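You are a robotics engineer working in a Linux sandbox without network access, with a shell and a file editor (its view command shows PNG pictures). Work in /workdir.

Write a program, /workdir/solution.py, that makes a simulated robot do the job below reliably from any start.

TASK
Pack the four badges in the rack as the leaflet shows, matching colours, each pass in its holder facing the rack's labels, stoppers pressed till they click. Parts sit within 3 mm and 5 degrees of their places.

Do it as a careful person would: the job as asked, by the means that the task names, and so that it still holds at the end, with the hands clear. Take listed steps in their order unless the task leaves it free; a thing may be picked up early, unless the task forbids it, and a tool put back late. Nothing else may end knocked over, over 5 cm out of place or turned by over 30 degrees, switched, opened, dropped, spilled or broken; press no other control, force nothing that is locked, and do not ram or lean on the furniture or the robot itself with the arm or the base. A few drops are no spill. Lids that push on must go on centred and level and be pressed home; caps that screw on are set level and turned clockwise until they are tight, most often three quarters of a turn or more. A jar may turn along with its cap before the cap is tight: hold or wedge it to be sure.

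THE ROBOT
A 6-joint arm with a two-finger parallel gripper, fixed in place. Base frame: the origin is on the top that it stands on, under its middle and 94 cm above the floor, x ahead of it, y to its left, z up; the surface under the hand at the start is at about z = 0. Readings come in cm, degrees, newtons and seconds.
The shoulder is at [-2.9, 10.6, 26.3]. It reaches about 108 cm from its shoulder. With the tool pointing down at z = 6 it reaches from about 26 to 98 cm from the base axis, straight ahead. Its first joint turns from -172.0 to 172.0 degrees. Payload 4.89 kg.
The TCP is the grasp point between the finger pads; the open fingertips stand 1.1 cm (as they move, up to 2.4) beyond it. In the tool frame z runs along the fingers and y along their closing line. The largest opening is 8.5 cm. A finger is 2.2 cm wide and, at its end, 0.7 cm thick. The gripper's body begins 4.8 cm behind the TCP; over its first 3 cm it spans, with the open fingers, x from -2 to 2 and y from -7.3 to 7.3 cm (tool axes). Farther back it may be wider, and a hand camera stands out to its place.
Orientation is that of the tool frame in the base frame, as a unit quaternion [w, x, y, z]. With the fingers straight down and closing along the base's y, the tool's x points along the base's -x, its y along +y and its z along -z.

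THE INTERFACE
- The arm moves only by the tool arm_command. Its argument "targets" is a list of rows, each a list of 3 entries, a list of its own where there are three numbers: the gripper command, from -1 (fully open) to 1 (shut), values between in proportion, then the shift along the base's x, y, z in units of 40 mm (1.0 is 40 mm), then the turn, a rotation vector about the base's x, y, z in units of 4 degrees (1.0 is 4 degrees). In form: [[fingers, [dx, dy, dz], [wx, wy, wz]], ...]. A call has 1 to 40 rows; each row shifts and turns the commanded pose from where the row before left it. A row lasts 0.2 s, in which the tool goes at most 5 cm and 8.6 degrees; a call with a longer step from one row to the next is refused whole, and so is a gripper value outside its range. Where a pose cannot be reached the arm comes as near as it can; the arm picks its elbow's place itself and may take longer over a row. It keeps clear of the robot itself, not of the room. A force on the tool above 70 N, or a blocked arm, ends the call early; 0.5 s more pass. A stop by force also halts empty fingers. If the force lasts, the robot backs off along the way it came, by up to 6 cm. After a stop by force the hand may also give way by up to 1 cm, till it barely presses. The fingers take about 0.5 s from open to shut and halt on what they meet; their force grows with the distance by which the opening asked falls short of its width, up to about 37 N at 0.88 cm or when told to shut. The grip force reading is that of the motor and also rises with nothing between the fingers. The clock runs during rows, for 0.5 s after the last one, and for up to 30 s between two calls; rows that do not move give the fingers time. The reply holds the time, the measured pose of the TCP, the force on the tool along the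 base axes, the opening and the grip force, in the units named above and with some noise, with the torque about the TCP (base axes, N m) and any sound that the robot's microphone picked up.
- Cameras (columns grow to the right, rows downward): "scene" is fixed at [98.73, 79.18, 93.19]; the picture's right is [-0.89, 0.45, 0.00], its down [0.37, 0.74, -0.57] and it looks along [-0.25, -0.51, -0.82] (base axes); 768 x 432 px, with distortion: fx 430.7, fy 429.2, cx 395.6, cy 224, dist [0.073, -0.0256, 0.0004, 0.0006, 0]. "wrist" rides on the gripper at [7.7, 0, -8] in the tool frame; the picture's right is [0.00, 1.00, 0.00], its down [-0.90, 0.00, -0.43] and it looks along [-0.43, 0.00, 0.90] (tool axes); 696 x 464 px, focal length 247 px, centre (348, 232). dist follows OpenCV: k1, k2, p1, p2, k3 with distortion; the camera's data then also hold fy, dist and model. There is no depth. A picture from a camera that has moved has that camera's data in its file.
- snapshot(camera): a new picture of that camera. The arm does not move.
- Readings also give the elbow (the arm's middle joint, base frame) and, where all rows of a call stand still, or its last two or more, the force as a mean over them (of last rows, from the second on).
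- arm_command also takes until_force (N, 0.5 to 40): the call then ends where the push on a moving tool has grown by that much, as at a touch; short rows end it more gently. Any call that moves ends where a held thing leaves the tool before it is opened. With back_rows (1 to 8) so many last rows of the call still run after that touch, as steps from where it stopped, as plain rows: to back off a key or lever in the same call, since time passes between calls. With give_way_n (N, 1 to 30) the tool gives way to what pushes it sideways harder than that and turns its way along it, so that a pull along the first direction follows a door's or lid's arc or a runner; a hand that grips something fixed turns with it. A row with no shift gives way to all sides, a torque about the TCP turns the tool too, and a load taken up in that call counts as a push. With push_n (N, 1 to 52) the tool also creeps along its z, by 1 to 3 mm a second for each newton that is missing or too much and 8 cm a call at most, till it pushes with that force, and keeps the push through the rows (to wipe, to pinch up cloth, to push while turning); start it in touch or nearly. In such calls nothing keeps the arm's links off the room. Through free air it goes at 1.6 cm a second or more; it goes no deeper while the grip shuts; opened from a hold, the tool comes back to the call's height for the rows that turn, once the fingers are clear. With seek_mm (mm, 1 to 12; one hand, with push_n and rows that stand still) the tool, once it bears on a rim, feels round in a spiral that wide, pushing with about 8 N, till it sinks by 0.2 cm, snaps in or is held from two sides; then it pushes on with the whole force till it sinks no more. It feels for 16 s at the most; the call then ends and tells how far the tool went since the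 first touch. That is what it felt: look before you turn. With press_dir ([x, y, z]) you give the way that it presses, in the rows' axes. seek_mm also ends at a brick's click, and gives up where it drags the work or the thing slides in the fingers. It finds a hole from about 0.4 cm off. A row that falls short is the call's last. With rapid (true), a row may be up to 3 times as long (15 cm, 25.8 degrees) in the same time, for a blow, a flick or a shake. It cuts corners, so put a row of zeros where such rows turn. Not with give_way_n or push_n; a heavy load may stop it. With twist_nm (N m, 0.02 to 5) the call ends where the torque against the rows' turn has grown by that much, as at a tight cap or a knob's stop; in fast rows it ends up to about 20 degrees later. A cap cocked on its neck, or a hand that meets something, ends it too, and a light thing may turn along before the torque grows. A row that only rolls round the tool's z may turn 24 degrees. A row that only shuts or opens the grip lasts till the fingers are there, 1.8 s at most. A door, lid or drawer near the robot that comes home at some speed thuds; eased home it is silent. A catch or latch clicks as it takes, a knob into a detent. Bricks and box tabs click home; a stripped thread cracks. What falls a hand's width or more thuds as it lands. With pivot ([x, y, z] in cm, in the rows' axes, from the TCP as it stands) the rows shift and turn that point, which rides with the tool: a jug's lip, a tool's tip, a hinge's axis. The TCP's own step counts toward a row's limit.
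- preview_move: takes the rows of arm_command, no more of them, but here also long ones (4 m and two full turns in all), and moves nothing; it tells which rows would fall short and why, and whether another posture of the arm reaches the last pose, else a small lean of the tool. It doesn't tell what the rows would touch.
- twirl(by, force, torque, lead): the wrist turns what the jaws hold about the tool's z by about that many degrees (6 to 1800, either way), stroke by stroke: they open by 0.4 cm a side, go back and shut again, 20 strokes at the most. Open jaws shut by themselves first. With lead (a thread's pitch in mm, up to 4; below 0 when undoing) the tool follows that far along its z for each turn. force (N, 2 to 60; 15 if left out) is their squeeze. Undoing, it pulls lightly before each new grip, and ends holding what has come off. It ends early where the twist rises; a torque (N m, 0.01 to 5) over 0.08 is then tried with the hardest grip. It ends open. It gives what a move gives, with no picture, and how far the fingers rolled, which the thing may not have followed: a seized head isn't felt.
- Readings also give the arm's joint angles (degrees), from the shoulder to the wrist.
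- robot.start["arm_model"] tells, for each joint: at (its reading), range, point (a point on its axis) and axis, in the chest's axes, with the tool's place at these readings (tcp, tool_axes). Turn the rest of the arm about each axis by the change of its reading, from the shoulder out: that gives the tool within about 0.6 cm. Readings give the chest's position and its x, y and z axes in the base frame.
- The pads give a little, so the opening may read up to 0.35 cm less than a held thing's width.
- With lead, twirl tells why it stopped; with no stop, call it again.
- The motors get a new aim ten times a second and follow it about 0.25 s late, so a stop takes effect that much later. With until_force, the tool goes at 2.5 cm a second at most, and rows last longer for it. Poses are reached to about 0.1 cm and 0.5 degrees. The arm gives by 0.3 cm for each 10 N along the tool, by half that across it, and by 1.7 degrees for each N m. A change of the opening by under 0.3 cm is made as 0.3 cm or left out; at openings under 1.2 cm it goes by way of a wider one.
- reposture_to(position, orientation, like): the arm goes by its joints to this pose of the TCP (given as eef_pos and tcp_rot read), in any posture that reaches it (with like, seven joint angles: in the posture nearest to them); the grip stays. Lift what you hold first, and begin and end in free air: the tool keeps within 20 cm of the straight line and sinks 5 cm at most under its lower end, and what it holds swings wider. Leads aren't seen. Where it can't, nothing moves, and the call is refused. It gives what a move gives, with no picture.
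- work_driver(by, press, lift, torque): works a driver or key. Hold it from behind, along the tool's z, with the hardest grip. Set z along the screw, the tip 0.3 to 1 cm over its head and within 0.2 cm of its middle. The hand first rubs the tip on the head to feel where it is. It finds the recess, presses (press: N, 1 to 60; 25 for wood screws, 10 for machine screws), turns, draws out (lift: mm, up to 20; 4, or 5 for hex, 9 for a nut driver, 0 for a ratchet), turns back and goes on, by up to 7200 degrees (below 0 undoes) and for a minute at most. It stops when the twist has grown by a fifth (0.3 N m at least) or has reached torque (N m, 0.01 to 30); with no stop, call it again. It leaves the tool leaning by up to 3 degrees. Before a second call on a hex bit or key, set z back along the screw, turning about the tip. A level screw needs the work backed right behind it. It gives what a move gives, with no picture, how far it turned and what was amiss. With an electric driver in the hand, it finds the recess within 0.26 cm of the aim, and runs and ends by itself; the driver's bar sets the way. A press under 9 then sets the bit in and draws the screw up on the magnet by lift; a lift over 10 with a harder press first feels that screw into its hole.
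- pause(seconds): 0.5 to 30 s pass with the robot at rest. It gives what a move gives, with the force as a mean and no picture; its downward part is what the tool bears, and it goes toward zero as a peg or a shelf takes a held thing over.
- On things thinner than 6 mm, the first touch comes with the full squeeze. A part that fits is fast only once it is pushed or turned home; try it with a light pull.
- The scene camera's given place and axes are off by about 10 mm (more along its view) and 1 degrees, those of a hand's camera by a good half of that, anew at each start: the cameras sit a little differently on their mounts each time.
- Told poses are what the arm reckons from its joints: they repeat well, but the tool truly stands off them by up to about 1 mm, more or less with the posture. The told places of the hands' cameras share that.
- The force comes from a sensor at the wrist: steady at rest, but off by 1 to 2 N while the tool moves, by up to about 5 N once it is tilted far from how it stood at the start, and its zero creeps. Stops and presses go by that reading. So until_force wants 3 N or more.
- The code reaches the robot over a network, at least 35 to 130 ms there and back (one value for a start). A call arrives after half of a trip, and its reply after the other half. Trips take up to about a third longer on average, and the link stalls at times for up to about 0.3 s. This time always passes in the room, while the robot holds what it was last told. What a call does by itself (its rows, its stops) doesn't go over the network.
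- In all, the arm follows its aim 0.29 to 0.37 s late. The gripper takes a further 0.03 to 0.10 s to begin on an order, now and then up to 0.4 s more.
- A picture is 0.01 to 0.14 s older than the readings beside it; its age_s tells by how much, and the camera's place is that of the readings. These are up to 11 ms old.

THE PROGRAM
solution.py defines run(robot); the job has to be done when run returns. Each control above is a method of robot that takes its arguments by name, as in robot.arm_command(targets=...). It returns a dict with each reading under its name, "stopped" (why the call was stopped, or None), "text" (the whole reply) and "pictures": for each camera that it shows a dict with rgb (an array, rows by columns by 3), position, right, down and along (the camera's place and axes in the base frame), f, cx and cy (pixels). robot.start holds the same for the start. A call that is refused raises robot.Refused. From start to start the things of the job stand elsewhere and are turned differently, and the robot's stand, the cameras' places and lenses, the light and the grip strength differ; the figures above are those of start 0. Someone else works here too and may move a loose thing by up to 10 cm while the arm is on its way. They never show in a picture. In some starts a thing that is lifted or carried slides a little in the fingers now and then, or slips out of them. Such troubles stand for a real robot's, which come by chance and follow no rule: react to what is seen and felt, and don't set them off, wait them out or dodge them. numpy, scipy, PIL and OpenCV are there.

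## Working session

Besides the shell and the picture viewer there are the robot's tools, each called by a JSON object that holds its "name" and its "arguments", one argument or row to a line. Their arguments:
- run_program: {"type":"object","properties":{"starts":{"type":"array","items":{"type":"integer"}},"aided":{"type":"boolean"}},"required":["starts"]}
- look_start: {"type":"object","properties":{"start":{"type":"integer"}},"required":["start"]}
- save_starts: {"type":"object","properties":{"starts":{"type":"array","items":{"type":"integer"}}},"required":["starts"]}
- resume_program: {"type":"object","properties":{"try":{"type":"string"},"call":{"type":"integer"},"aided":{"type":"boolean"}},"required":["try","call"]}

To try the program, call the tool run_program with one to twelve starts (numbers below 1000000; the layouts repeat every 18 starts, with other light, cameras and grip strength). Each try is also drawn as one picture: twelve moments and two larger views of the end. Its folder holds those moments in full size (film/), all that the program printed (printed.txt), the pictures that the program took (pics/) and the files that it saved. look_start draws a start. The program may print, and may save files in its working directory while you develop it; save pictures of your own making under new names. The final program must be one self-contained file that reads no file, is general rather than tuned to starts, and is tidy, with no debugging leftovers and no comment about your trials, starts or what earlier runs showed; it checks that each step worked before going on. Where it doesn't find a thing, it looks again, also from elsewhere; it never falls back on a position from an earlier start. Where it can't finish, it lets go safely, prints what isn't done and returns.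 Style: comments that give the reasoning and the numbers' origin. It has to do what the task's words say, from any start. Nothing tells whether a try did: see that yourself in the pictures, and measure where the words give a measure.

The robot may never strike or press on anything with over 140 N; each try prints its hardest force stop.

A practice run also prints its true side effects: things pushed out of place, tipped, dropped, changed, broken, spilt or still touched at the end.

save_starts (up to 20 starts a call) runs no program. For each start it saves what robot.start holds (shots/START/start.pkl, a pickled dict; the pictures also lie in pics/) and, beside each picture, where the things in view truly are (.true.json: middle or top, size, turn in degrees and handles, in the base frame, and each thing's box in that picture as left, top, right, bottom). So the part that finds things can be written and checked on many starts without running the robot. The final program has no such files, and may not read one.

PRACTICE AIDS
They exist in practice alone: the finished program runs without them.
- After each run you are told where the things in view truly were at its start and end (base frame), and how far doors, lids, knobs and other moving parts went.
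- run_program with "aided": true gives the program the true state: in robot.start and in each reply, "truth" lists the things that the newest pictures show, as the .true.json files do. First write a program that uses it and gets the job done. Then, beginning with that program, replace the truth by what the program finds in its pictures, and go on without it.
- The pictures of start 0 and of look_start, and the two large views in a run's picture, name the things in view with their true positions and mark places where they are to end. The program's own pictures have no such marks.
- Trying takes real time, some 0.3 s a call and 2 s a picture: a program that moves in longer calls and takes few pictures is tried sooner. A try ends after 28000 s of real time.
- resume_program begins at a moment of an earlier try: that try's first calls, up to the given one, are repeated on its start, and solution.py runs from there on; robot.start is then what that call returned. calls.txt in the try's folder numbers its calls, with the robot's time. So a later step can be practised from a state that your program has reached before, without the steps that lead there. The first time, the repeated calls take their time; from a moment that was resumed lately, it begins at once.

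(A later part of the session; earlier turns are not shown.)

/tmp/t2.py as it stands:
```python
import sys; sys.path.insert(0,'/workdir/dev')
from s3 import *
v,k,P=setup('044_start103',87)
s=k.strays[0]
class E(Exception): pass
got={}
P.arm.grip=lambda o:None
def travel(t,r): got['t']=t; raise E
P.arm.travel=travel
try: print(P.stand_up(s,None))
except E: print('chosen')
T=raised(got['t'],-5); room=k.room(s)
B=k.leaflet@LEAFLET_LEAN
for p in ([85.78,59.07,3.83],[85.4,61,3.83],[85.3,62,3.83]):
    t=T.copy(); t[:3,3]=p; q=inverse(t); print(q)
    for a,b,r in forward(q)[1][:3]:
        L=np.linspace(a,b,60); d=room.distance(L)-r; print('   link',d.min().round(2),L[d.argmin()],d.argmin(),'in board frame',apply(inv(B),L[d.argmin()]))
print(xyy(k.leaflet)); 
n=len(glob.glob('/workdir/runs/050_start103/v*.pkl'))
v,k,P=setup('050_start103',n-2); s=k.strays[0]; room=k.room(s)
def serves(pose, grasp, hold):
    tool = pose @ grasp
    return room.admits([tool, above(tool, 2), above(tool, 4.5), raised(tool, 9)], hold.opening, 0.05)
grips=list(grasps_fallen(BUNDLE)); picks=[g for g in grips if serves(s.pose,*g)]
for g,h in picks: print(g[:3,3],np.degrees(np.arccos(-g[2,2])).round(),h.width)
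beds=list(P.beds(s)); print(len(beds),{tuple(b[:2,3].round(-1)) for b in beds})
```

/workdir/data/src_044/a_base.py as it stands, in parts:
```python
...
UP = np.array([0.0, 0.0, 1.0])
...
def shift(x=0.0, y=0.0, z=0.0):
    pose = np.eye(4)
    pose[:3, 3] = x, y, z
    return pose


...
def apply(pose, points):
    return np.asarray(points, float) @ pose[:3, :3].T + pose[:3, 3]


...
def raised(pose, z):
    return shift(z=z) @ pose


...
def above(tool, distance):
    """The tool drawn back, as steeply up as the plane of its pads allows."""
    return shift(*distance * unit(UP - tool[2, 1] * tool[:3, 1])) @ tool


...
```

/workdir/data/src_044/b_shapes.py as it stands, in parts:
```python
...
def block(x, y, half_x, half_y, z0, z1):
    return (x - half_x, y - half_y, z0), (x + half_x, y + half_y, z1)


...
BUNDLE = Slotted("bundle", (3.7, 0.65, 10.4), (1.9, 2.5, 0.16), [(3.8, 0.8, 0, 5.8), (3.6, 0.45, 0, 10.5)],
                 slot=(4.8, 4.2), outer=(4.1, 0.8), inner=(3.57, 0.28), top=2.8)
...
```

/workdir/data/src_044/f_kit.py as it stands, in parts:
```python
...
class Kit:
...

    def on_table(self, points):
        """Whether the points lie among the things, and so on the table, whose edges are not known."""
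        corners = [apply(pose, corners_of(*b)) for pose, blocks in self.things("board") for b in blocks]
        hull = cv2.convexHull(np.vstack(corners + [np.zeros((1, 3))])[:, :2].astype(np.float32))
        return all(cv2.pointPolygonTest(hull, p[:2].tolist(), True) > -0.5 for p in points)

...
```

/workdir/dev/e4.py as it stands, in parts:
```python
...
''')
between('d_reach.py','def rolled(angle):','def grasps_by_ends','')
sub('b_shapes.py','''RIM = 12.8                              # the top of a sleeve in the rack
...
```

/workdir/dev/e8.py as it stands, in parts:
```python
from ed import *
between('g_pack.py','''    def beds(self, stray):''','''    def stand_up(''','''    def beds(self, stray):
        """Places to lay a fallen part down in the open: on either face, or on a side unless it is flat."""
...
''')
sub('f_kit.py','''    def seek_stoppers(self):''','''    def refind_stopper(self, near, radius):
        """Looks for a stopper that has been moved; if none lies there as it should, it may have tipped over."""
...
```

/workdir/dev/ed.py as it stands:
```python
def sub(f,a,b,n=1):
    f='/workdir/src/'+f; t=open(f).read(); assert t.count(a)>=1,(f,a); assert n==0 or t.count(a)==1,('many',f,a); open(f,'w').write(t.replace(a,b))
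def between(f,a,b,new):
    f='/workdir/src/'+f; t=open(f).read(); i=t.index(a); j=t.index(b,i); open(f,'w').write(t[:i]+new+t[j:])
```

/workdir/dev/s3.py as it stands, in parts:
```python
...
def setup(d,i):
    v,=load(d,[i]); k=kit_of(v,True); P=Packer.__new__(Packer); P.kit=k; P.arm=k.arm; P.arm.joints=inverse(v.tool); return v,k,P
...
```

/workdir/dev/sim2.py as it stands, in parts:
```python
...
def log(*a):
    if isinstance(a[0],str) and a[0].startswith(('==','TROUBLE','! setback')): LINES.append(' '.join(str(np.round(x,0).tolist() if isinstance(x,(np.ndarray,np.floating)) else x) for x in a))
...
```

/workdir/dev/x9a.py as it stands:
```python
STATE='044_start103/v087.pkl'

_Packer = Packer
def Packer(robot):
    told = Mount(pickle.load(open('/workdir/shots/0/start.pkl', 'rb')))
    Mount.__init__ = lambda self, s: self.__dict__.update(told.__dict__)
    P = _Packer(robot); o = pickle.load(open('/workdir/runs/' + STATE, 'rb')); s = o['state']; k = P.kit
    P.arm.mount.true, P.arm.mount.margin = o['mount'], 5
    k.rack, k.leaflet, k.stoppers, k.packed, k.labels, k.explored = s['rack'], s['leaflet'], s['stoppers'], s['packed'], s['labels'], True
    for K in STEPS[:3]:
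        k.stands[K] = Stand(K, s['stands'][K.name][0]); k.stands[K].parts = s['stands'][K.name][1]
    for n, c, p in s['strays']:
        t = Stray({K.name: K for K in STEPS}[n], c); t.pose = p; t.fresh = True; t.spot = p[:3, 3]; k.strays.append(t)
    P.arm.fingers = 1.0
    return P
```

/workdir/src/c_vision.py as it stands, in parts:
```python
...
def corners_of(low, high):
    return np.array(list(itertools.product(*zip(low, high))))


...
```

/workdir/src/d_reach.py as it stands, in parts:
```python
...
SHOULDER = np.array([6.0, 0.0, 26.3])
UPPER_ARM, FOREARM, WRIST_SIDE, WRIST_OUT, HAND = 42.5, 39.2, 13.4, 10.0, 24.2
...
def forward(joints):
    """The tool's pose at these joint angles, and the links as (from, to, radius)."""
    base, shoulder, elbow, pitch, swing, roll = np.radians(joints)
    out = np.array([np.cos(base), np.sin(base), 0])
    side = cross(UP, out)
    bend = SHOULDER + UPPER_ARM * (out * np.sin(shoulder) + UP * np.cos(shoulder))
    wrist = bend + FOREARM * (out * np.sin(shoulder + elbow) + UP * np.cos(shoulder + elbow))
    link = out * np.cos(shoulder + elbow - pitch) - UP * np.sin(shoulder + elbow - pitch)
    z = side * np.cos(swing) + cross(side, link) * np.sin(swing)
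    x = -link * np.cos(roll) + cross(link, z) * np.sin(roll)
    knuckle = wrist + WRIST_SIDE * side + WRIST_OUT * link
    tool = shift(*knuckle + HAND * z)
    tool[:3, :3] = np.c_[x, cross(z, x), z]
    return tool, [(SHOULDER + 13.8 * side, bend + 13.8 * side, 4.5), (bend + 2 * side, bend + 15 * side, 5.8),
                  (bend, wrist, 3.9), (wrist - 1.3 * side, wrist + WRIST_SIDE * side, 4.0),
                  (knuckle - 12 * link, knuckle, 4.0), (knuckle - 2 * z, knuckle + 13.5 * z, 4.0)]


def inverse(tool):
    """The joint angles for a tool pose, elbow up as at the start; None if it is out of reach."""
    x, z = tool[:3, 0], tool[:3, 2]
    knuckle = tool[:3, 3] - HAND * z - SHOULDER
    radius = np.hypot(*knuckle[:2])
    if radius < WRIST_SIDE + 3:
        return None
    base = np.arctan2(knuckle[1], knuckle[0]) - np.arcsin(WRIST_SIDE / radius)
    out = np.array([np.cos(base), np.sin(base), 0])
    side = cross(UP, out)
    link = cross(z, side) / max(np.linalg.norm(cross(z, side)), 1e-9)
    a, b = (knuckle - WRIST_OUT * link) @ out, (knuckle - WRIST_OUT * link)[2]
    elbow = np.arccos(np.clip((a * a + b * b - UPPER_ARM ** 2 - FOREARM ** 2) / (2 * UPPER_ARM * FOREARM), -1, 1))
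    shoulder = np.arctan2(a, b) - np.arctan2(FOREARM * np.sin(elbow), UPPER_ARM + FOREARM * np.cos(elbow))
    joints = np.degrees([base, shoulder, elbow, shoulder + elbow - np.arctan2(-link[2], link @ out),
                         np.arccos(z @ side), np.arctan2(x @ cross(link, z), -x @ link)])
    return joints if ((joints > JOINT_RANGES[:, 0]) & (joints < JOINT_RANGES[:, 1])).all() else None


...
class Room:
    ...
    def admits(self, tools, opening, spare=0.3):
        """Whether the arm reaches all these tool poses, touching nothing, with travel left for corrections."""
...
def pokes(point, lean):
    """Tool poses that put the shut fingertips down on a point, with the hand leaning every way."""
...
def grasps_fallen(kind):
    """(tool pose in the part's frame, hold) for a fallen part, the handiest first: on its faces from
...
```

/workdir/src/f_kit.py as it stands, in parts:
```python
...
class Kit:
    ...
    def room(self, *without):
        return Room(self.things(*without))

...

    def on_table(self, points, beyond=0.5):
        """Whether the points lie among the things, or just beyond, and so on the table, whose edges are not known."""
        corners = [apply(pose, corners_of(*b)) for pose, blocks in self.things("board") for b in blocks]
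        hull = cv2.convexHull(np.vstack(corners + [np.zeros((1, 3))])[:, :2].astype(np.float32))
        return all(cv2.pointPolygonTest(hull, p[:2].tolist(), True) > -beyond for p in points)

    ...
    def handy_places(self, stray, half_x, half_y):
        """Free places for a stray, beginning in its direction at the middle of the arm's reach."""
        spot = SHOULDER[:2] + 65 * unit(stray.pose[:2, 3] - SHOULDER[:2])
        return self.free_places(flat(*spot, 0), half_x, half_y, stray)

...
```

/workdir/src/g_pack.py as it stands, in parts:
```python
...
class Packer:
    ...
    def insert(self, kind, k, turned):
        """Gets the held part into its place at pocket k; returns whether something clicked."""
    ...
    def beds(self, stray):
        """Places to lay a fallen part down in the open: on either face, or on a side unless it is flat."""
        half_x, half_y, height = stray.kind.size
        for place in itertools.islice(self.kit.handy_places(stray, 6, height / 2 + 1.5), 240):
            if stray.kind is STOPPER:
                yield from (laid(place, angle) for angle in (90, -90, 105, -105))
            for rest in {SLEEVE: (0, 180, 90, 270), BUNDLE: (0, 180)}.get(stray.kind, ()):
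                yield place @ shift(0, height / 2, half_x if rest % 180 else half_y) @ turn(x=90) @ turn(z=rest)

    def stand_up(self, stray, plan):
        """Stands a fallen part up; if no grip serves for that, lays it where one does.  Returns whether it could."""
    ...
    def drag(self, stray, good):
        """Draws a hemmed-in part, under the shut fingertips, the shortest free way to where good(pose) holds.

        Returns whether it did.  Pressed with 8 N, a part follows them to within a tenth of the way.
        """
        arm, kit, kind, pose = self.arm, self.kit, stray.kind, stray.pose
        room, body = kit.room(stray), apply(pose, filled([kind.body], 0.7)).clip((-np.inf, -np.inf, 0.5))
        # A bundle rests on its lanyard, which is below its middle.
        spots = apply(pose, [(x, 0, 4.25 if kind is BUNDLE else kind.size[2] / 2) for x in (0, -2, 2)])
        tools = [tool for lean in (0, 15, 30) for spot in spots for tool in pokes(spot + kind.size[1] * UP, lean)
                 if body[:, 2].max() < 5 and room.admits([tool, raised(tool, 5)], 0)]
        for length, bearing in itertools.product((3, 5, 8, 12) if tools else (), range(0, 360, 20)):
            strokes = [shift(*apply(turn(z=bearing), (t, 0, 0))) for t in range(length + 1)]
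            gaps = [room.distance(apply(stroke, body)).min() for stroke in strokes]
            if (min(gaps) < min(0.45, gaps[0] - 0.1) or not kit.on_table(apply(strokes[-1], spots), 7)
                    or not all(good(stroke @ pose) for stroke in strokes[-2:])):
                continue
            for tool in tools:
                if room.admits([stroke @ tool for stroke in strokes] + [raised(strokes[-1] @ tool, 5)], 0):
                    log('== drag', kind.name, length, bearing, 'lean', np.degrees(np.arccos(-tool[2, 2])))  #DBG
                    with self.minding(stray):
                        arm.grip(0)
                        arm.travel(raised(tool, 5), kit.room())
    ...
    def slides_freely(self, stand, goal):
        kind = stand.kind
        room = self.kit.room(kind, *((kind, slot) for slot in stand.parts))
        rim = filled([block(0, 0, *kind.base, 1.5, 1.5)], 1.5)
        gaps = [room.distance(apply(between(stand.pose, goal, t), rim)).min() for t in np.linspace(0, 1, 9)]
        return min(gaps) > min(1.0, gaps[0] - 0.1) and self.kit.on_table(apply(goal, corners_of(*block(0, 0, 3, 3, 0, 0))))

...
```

View /workdir/v/a.png

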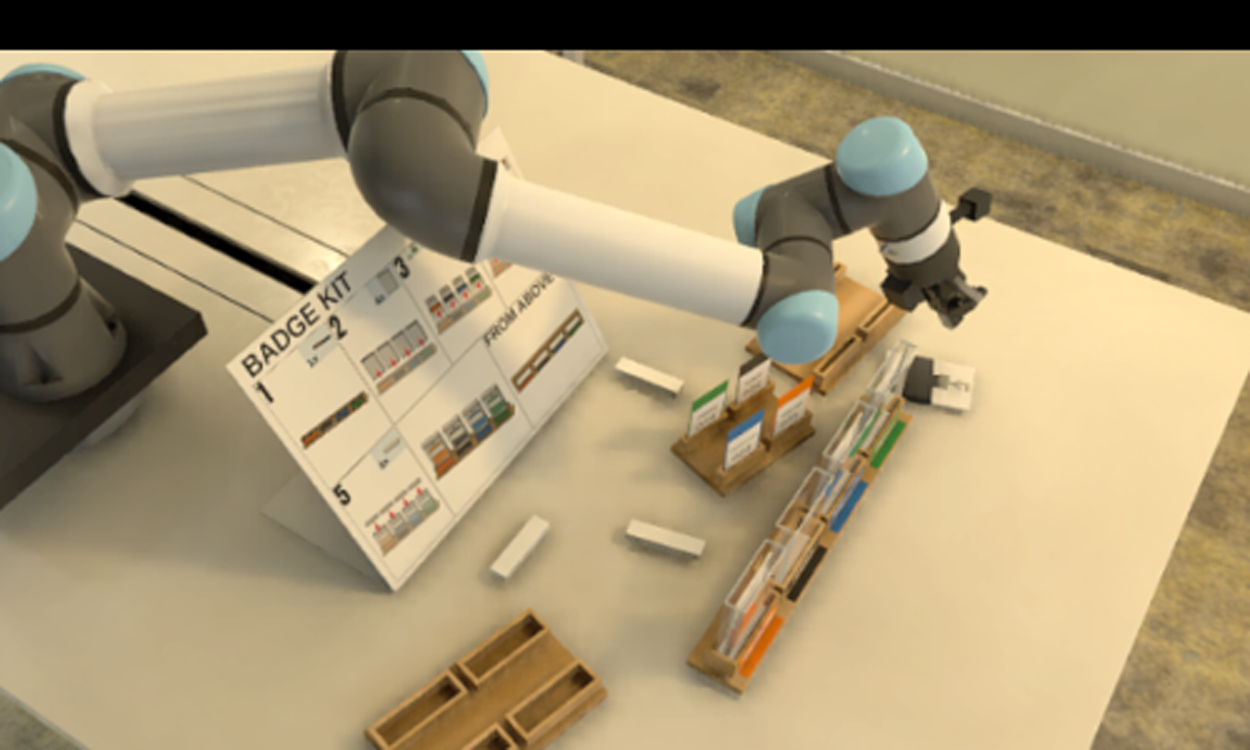

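```bash
cd /workdir/dev && python - <<'E'
from ed import *
sub('d_reach.py','(bend + 2 * side, bend + 15 * side, 5.8)','(bend + 2 * side, bend + 15 * side, 5.8),\n                  (bend + 9 * side, bend + 15 * side, 8.5)')
E
(python sim2.py 0 1 2 3 4 5 6 7 8 > /tmp/s1.txt 2>&1 & python sim2.py 9 10 11 12 13 14 15 16 17 > /tmp/s2.txt 2>&1; wait); cat /tmp/s1.txt /tmp/s2.txt | grep -v "^All four" | cut -c1-250
cd ..; python - <<'E'
import glob,re,ast,numpy as np
for f in sorted(glob.glob('runs/03[6-9]*/log.txt')+glob.glob('runs/04[04]*/log.txt')):
    L=open(f).read().split('\n'); out=[]
    for a,b in zip(L,L[1:]):
        if b.strip().startswith('lag') and 'cmd' in a:
            v=ast.literal_eval(re.findall(r'\[.*?\]',b)[0]); F=ast.literal_eval(re.findall(r'\[.*?\]',a)[1])
            if np.linalg.norm(v)>0.25 and np.linalg.norm(F)<5: out.append((re.findall(r'\[.*?\]',a)[0],v))
    if out: print(f,int(f.split('start')[1].split('/')[0])%18,len(out),out[:3])
E
```

```text
0|2629|[ 9.2  9.1  6.4 12.3  9.7  8.3 10.8]|h14.4 T0|3s
1|2768|[ 4.1  4.   1.3  7.2  8.9  8.2 11.7]|h16.9 T3|5s|study B 1|slide B [-1,-4,-60] (-4.8,-4.2) L20|slide B [-3,3,60] (-4.8,-4.2) L20
2|2748|[ 2.6  9.   8.4  4.8  4.  10.8 11.9]|h4.3 T3|5s|study S 1|slide S [-1,-2,45] (-5.3,-3.8) L0|slide S [2,1,-45] (-5.3,-3.8) L0
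3|2948|[-0.2  5.2  5.2  2.   1.2  7.1  8.7]|h0.5 T14|5s|drag stopper [83,-67,1] L40|drag stopper [83,-67,1] L40|drag stopper [83,-66,1] L40|drag stopper [82,-66,1] L40|drag stopper [82,-66,1] L40|fetch stopper [82,-65,1] to [63,-36,91] [-3,1,-30] L40
4|2678|[46.7 37.3 39.6 13.3 12.3 17.  11.9]|h44.6 T1|4s
5|2823|[5.6 4.1 1.4 7.6 8.4 6.9 8.7]|h18.6 T14|12s|rolls 4 35 4 17|study B 1|slide B [1,-2,-60] (4.8,-4.2) L15|slide B [-2,0,60] (4.8,-4.2) L15
6|2643|[ 3.7 10.2  7.5 15.3  8.6  6.9 10.8]|h7.0 T0|3s
7|2839|[ 0.2  2.   1.8  3.4  5.5 12.  13.3]|h14.2 T13|4s|slide S [-1,-2,15] (-5.3,-3.8) L0|slide S [1,2,-15] (-5.3,-3.8) L0|fetch stopper [98,42,-130] to [77,26,-40] [3,0,-165] L35
8|2650|[ 4.5 10.4  7.7  9.9  9.1  7.7 11.2]|h15.1 T0|4s
9|2783|[ 1.6  3.8  1.1 12.3  8.3  6.7  9.2]|h3.5 T2|7s|study B 1|slide B [-3,-12,-45] (4.8,-4.2) L20|slide B [-6,10,45] (4.8,-4.2) L20
10|2648|[ 7.2 10.3  7.6  5.5  5.1  6.9 10.1]|h3.9 T1|3s
11|2676|[ 6.6  9.3  6.6 12.2 10.6  9.  12.1]|h15.4 T1|3s
12|2632|[ 9.3 22.3 19.6 21.3 11.1 10.2  8.4]|h7.9 T1|4s
13|2727|[4.3 5.7 3.1 7.1 7.  5.7 9.2]|h17.1 T19|5s|study B 1|slide B [5,-4,-30] (4.8,-4.2) L5|slide B [-6,1,30] (4.8,-4.2) L5
14|2712|[0.5 8.9 8.8 1.6 2.6 8.1 9.8]|h4.5 T23|4s|fetch stopper [102,20,-11] to [67,22,124] [-3,-1,30] L35
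15|2668|[ 4.4 11.9  9.2  6.4  6.3  5.1  8.6]|h3.2 T0|4s
16|2715|[ 6.3  8.3  5.6 11.8 12.3 10.9 14.6]|h14.7 T1|5s|study B 1|slide B [3,-3,-15] (4.8,-4.2) L0|slide B [-3,2,15] (4.8,-4.2) L0
17|2799|[11.2  8.9  6.6  9.3  2.4  2.4  4.4]|h15.7 T0|5s|study B 1|slide B [0,-2,-30] (4.8,-4.2) L0|slide B [-1,1,30] (4.8,-4.2) L0
runs/037_start75/log.txt 3 1 [('[78.69, -66.37, 3.79]', [0.02, -0.0, 0.31])]
runs/038_start79/log.txt 7 1 [('[85.33, 35.15, 17.98]', [0.06, -0.04, -0.24])]
runs/040_start103/log.txt 13 5 [('[85.1, 44.92, 12.74]', [0.06, 0.0, 0.48]), ('[85.08, 44.89, 17.66]', [0.01, -0.03, -0.36]), ('[85.08, 44.89, 17.65]', [0.01, -0.02, -0.25])]
runs/040_start106/log.txt 16 1 [('[85.16, 25.1, 17.91]', [-0.03, 0.03, -0.27])]
runs/040_start107/log.txt 17 1 [('[80.14, 40.6, 17.97]', [-0.04, -0.05, -0.27])]
runs/040_start85/log.txt 13 2 [('[85.13, 35.07, 17.9]', [-0.05, -0.02, -0.28]), ('[85.4, 44.62, 15.62]', [0.24, -0.0, -0.11])]
runs/044_start109/log.txt 1 1 [('[83.05, 58.92, 4.43]', [0.11, 0.01, 0.31])]
runs/044_start115/log.txt 7 1 [('[62.84, 57.61, 18.2]', [-0.02, -0.01, -0.26])]
runs/044_start117/log.txt 9 4 [('[92.37, -13.78, 17.91]', [-0.06, -0.02, -0.28]), ('[85.01, -21.13, 17.93]', [-0.06, 0.02, -0.26]), ('[77.68, -28.48, 17.93]', [-0.07, -0.02, -0.25])]
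```

```bash
cd /workdir/dev && python - <<'E'
from ed import *
between('d_reach.py','    return tool, [(SHOULDER + 13.8','def inverse','''    # The radii are those at which the arm reports a touch; at the upper arm's end that is wider than it looks.
    return tool, [(SHOULDER + 13.8 * side, bend + 13.8 * side, 4.5), (bend + 9 * side, bend + 15 * side, 8.5),
                  (bend + 2 * side, bend + 9 * side, 5.8), (bend, wrist, 3.9),
                  (wrist - 1.3 * side, wrist + WRIST_SIDE * side, 4.0),
                  (knuckle - 12 * link, knuckle, 4.0), (knuckle - 2 * z, knuckle + 13.5 * z, 4.0)]


''')
between('f_kit.py','    def on_table(','        corners = [apply(pose','''    def on_table(self, points):
        """Whether the points lie among the things, or up to 6 cm beyond them: the table's edges are not known."""
''')
sub('f_kit.py','> -beyond for p','> -6 for p')
sub('g_pack.py','''not kit.on_table(apply(strokes[-1], spots), 7)''','''not kit.on_table(apply(strokes[-1], spots))''')
sub('g_pack.py','''self.kit.on_table(apply(goal, corners_of(*block(0, 0, 3, 3, 0, 0))))''','''self.kit.on_table(apply(goal, corners_of(*block(0, 0, 7, 6, 0, 0))))''')
sub('g_pack.py','''self.kit.handy_places(stray, 6, height / 2 + 1.5), 240)''','''self.kit.handy_places(stray, 4, height / 2), 400)''')
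E
sed -i 's/^n=len(glob.*050.*/n=len(glob.glob("\/workdir\/runs\/050_start103\/v*.pkl"))/' /tmp/t2.py; python /tmp/t2.py 2>&1 | tail -3; (python sim.py 1 2 5 7 14 > /tmp/s1.txt 2>&1 & python sim.py 3 9 13 16 17 > /tmp/s2.txt 2>&1; wait); cat /tmp/s1.txt /tmp/s2.txt | grep -v "^All four" | cut -c1-250; cd ..; python build.py dbg dev/x9a.py
```

```text
    T=raised(got['t'],-5); room=k.room(s)
             ~~~^^^^^
KeyError: 't'
1|2768|h16.9 l1.3 T3|7s|study B 1|slide B [-1,-4,-60] (-4.8,-4.2) L20|slide B [-3,3,60] (-4.8,-4.2) L20
2|2748|h4.3 l2.6 T3|5s|study S 1|slide S [-1,-2,45] (-5.3,-3.8) L0|slide S [2,1,-45] (-5.3,-3.8) L0
5|2823|h18.6 l1.4 T14|13s|rolls 4 35 4 17|study B 1|slide B [1,-2,-60] (4.8,-4.2) L15|slide B [-2,0,60] (4.8,-4.2) L15
7|2839|h14.2 l0.2 T13|7s|slide S [-1,-2,15] (-5.3,-3.8) L0|slide S [1,2,-15] (-5.3,-3.8) L0|fetch stopper [98,42,-130] to [77,26,-40] [3,0,-165] L35
14|2712|h4.5 l0.5 T23|4s|fetch stopper [102,20,-11] to [67,22,124] [-3,-1,30] L35
3|2948|h0.5 l-0.2 T14|7s|drag stopper [83,-67,1] L40|drag stopper [83,-67,1] L40|drag stopper [83,-66,1] L40|drag stopper [82,-66,1] L40|drag stopper [82,-66,1] L40|fetch stopper [82,-65,1] to [63,-36,91] [-3,1,-30] L40
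9|2783|h3.5 l1.1 T2|9s|study B 1|slide B [-3,-12,-45] (4.8,-4.2) L20|slide B [-6,10,45] (4.8,-4.2) L20
13|2727|h17.1 l3.1 T19|6s|study B 1|slide B [5,-4,-30] (4.8,-4.2) L5|slide B [-6,1,30] (4.8,-4.2) L5
16|2715|h14.7 l5.6 T1|4s|study B 1|slide B [3,-3,-15] (4.8,-4.2) L0|slide B [-3,2,15] (4.8,-4.2) L0
17|2799|h15.7 l2.4 T0|5s|study B 1|slide B [0,-2,-30] (4.8,-4.2) L0|slide B [-1,1,30] (4.8,-4.2) L0
```

```bash
cd /workdir/dev && python - <<'E'
from ed import *
sub('g_pack.py','for lean in (0, 15, 30) for spot','for lean in (0, 15, 30, 40, 50) for spot')
E
cat > /tmp/t2.py <<'E'
import sys; sys.path.insert(0,'/workdir/dev')
from s3 import *
v,k,P=setup('044_start103',87)
s=k.strays[0]; room=k.room(s)
class E(Exception): pass
got={}
P.arm.grip=lambda o:None
def travel(t,r): got['t']=t; raise E
P.arm.travel=travel
try: print(P.stand_up(s,None))
except E: print('chosen',open('/tmp/log.txt').read()[-40:])
for lean in (15,30,40,50):
  for x in (0,-2,2):
    T=[t for t in pokes(apply(s.pose,(x,0,4.25))+.65*UP,lean) if inverse(t) is not None]
    print(lean,x,len(T),sum(room.admits([t,raised(t,5)],0) for t in T), sum(room.admits([t,raised(t,5),shift(y=3)@t,shift(y=3,z=5)@t],0) for t in T))
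def serves(pose, grasp, hold):
    tool = pose @ grasp
    return room.admits([tool, above(tool, 2), above(tool, 4.5), raised(tool, 9)], hold.opening, 0.05)
grips=list(grasps_fallen(BUNDLE))
for dx in (-1,0,1): print([sum(serves(shift(dx,y)@s.pose,*g) for g in grips) for y in range(1,7)])
beds=list(P.beds(s)); print(len(beds),{tuple(b[:2,3].round(-1).tolist()) for b in beds})
E
python /tmp/t2.py
```

```text
False
15 0 0 0 0
15 -2 0 0 0
15 2 2 0 0
30 0 33 0 0
30 -2 25 4 0
30 2 35 0 0
40 0 35 0 0
40 -2 34 1 0
40 2 35 3 0
50 0 35 0 0
50 -2 34 0 0
50 2 36 0 0
[np.int64(0), np.int64(2), np.int64(0), np.int64(0), np.int64(0), np.int64(0)]
[np.int64(0), np.int64(1), np.int64(1), np.int64(1), 0, np.int64(0)]
[np.int64(0), np.int64(0), np.int64(1), np.int64(0), np.int64(0), 0]
144 {(60.0, 50.0), (90.0, -10.0), (90.0, 60.0), (60.0, 40.0), (50.0, -10.0), (100.0, 0.0), (80.0, 0.0), (50.0, 60.0), (40.0, 40.0), (60.0, 30.0), (80.0, -10.0), (80.0, 60.0), (50.0, 50.0), (60.0, 60.0), (100.0, 20.0), (60.0, 20.0), (40.0, -10.0), (90.0, 0.0), (90.0, 70.0), (80.0, -20.0), (50.0, 40.0)}
```

```bash
cd /workdir; ls; wc -l src/*.py; cat build.py; ls runs | tail -20
```

```text
build.py
data
dev
pics
runs
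shots
solution.py
src
start0
v
   143 src/a_base.py
   147 src/b_shapes.py
   430 src/c_vision.py
   160 src/d_reach.py
   139 src/dd_fallen.py
   127 src/e_arm.py
   477 src/f_kit.py
   657 src/g_pack.py
  2280 total
import glob,re,sys
def build(debug=True,extra=''):
    t=''.join(open(f).read() for f in sorted(glob.glob('/workdir/src/*.py')))
    if not debug:
        t=re.sub(r'(?ms)^[ \t]*#DBG\{\n.*?^[ \t]*#DBG\}\n','',t)
        t=''.join(l for l in t.splitlines(True) if '#DBG' not in l)
    return t+extra
if __name__=='__main__':
    extra=open(sys.argv[2]).read() if len(sys.argv)>2 else ''
    open('/workdir/solution.py','w').write(build(sys.argv[1]!='final',extra))
042_start118
043_start112
043_start118
044_start103
044_start109
044_start110
044_start111
044_start113
044_start114
044_start115
044_start116
044_start117
044_start119
045_start103
046_start103
047_start103
048_start103
049_start103
050_start103
051_start103
```

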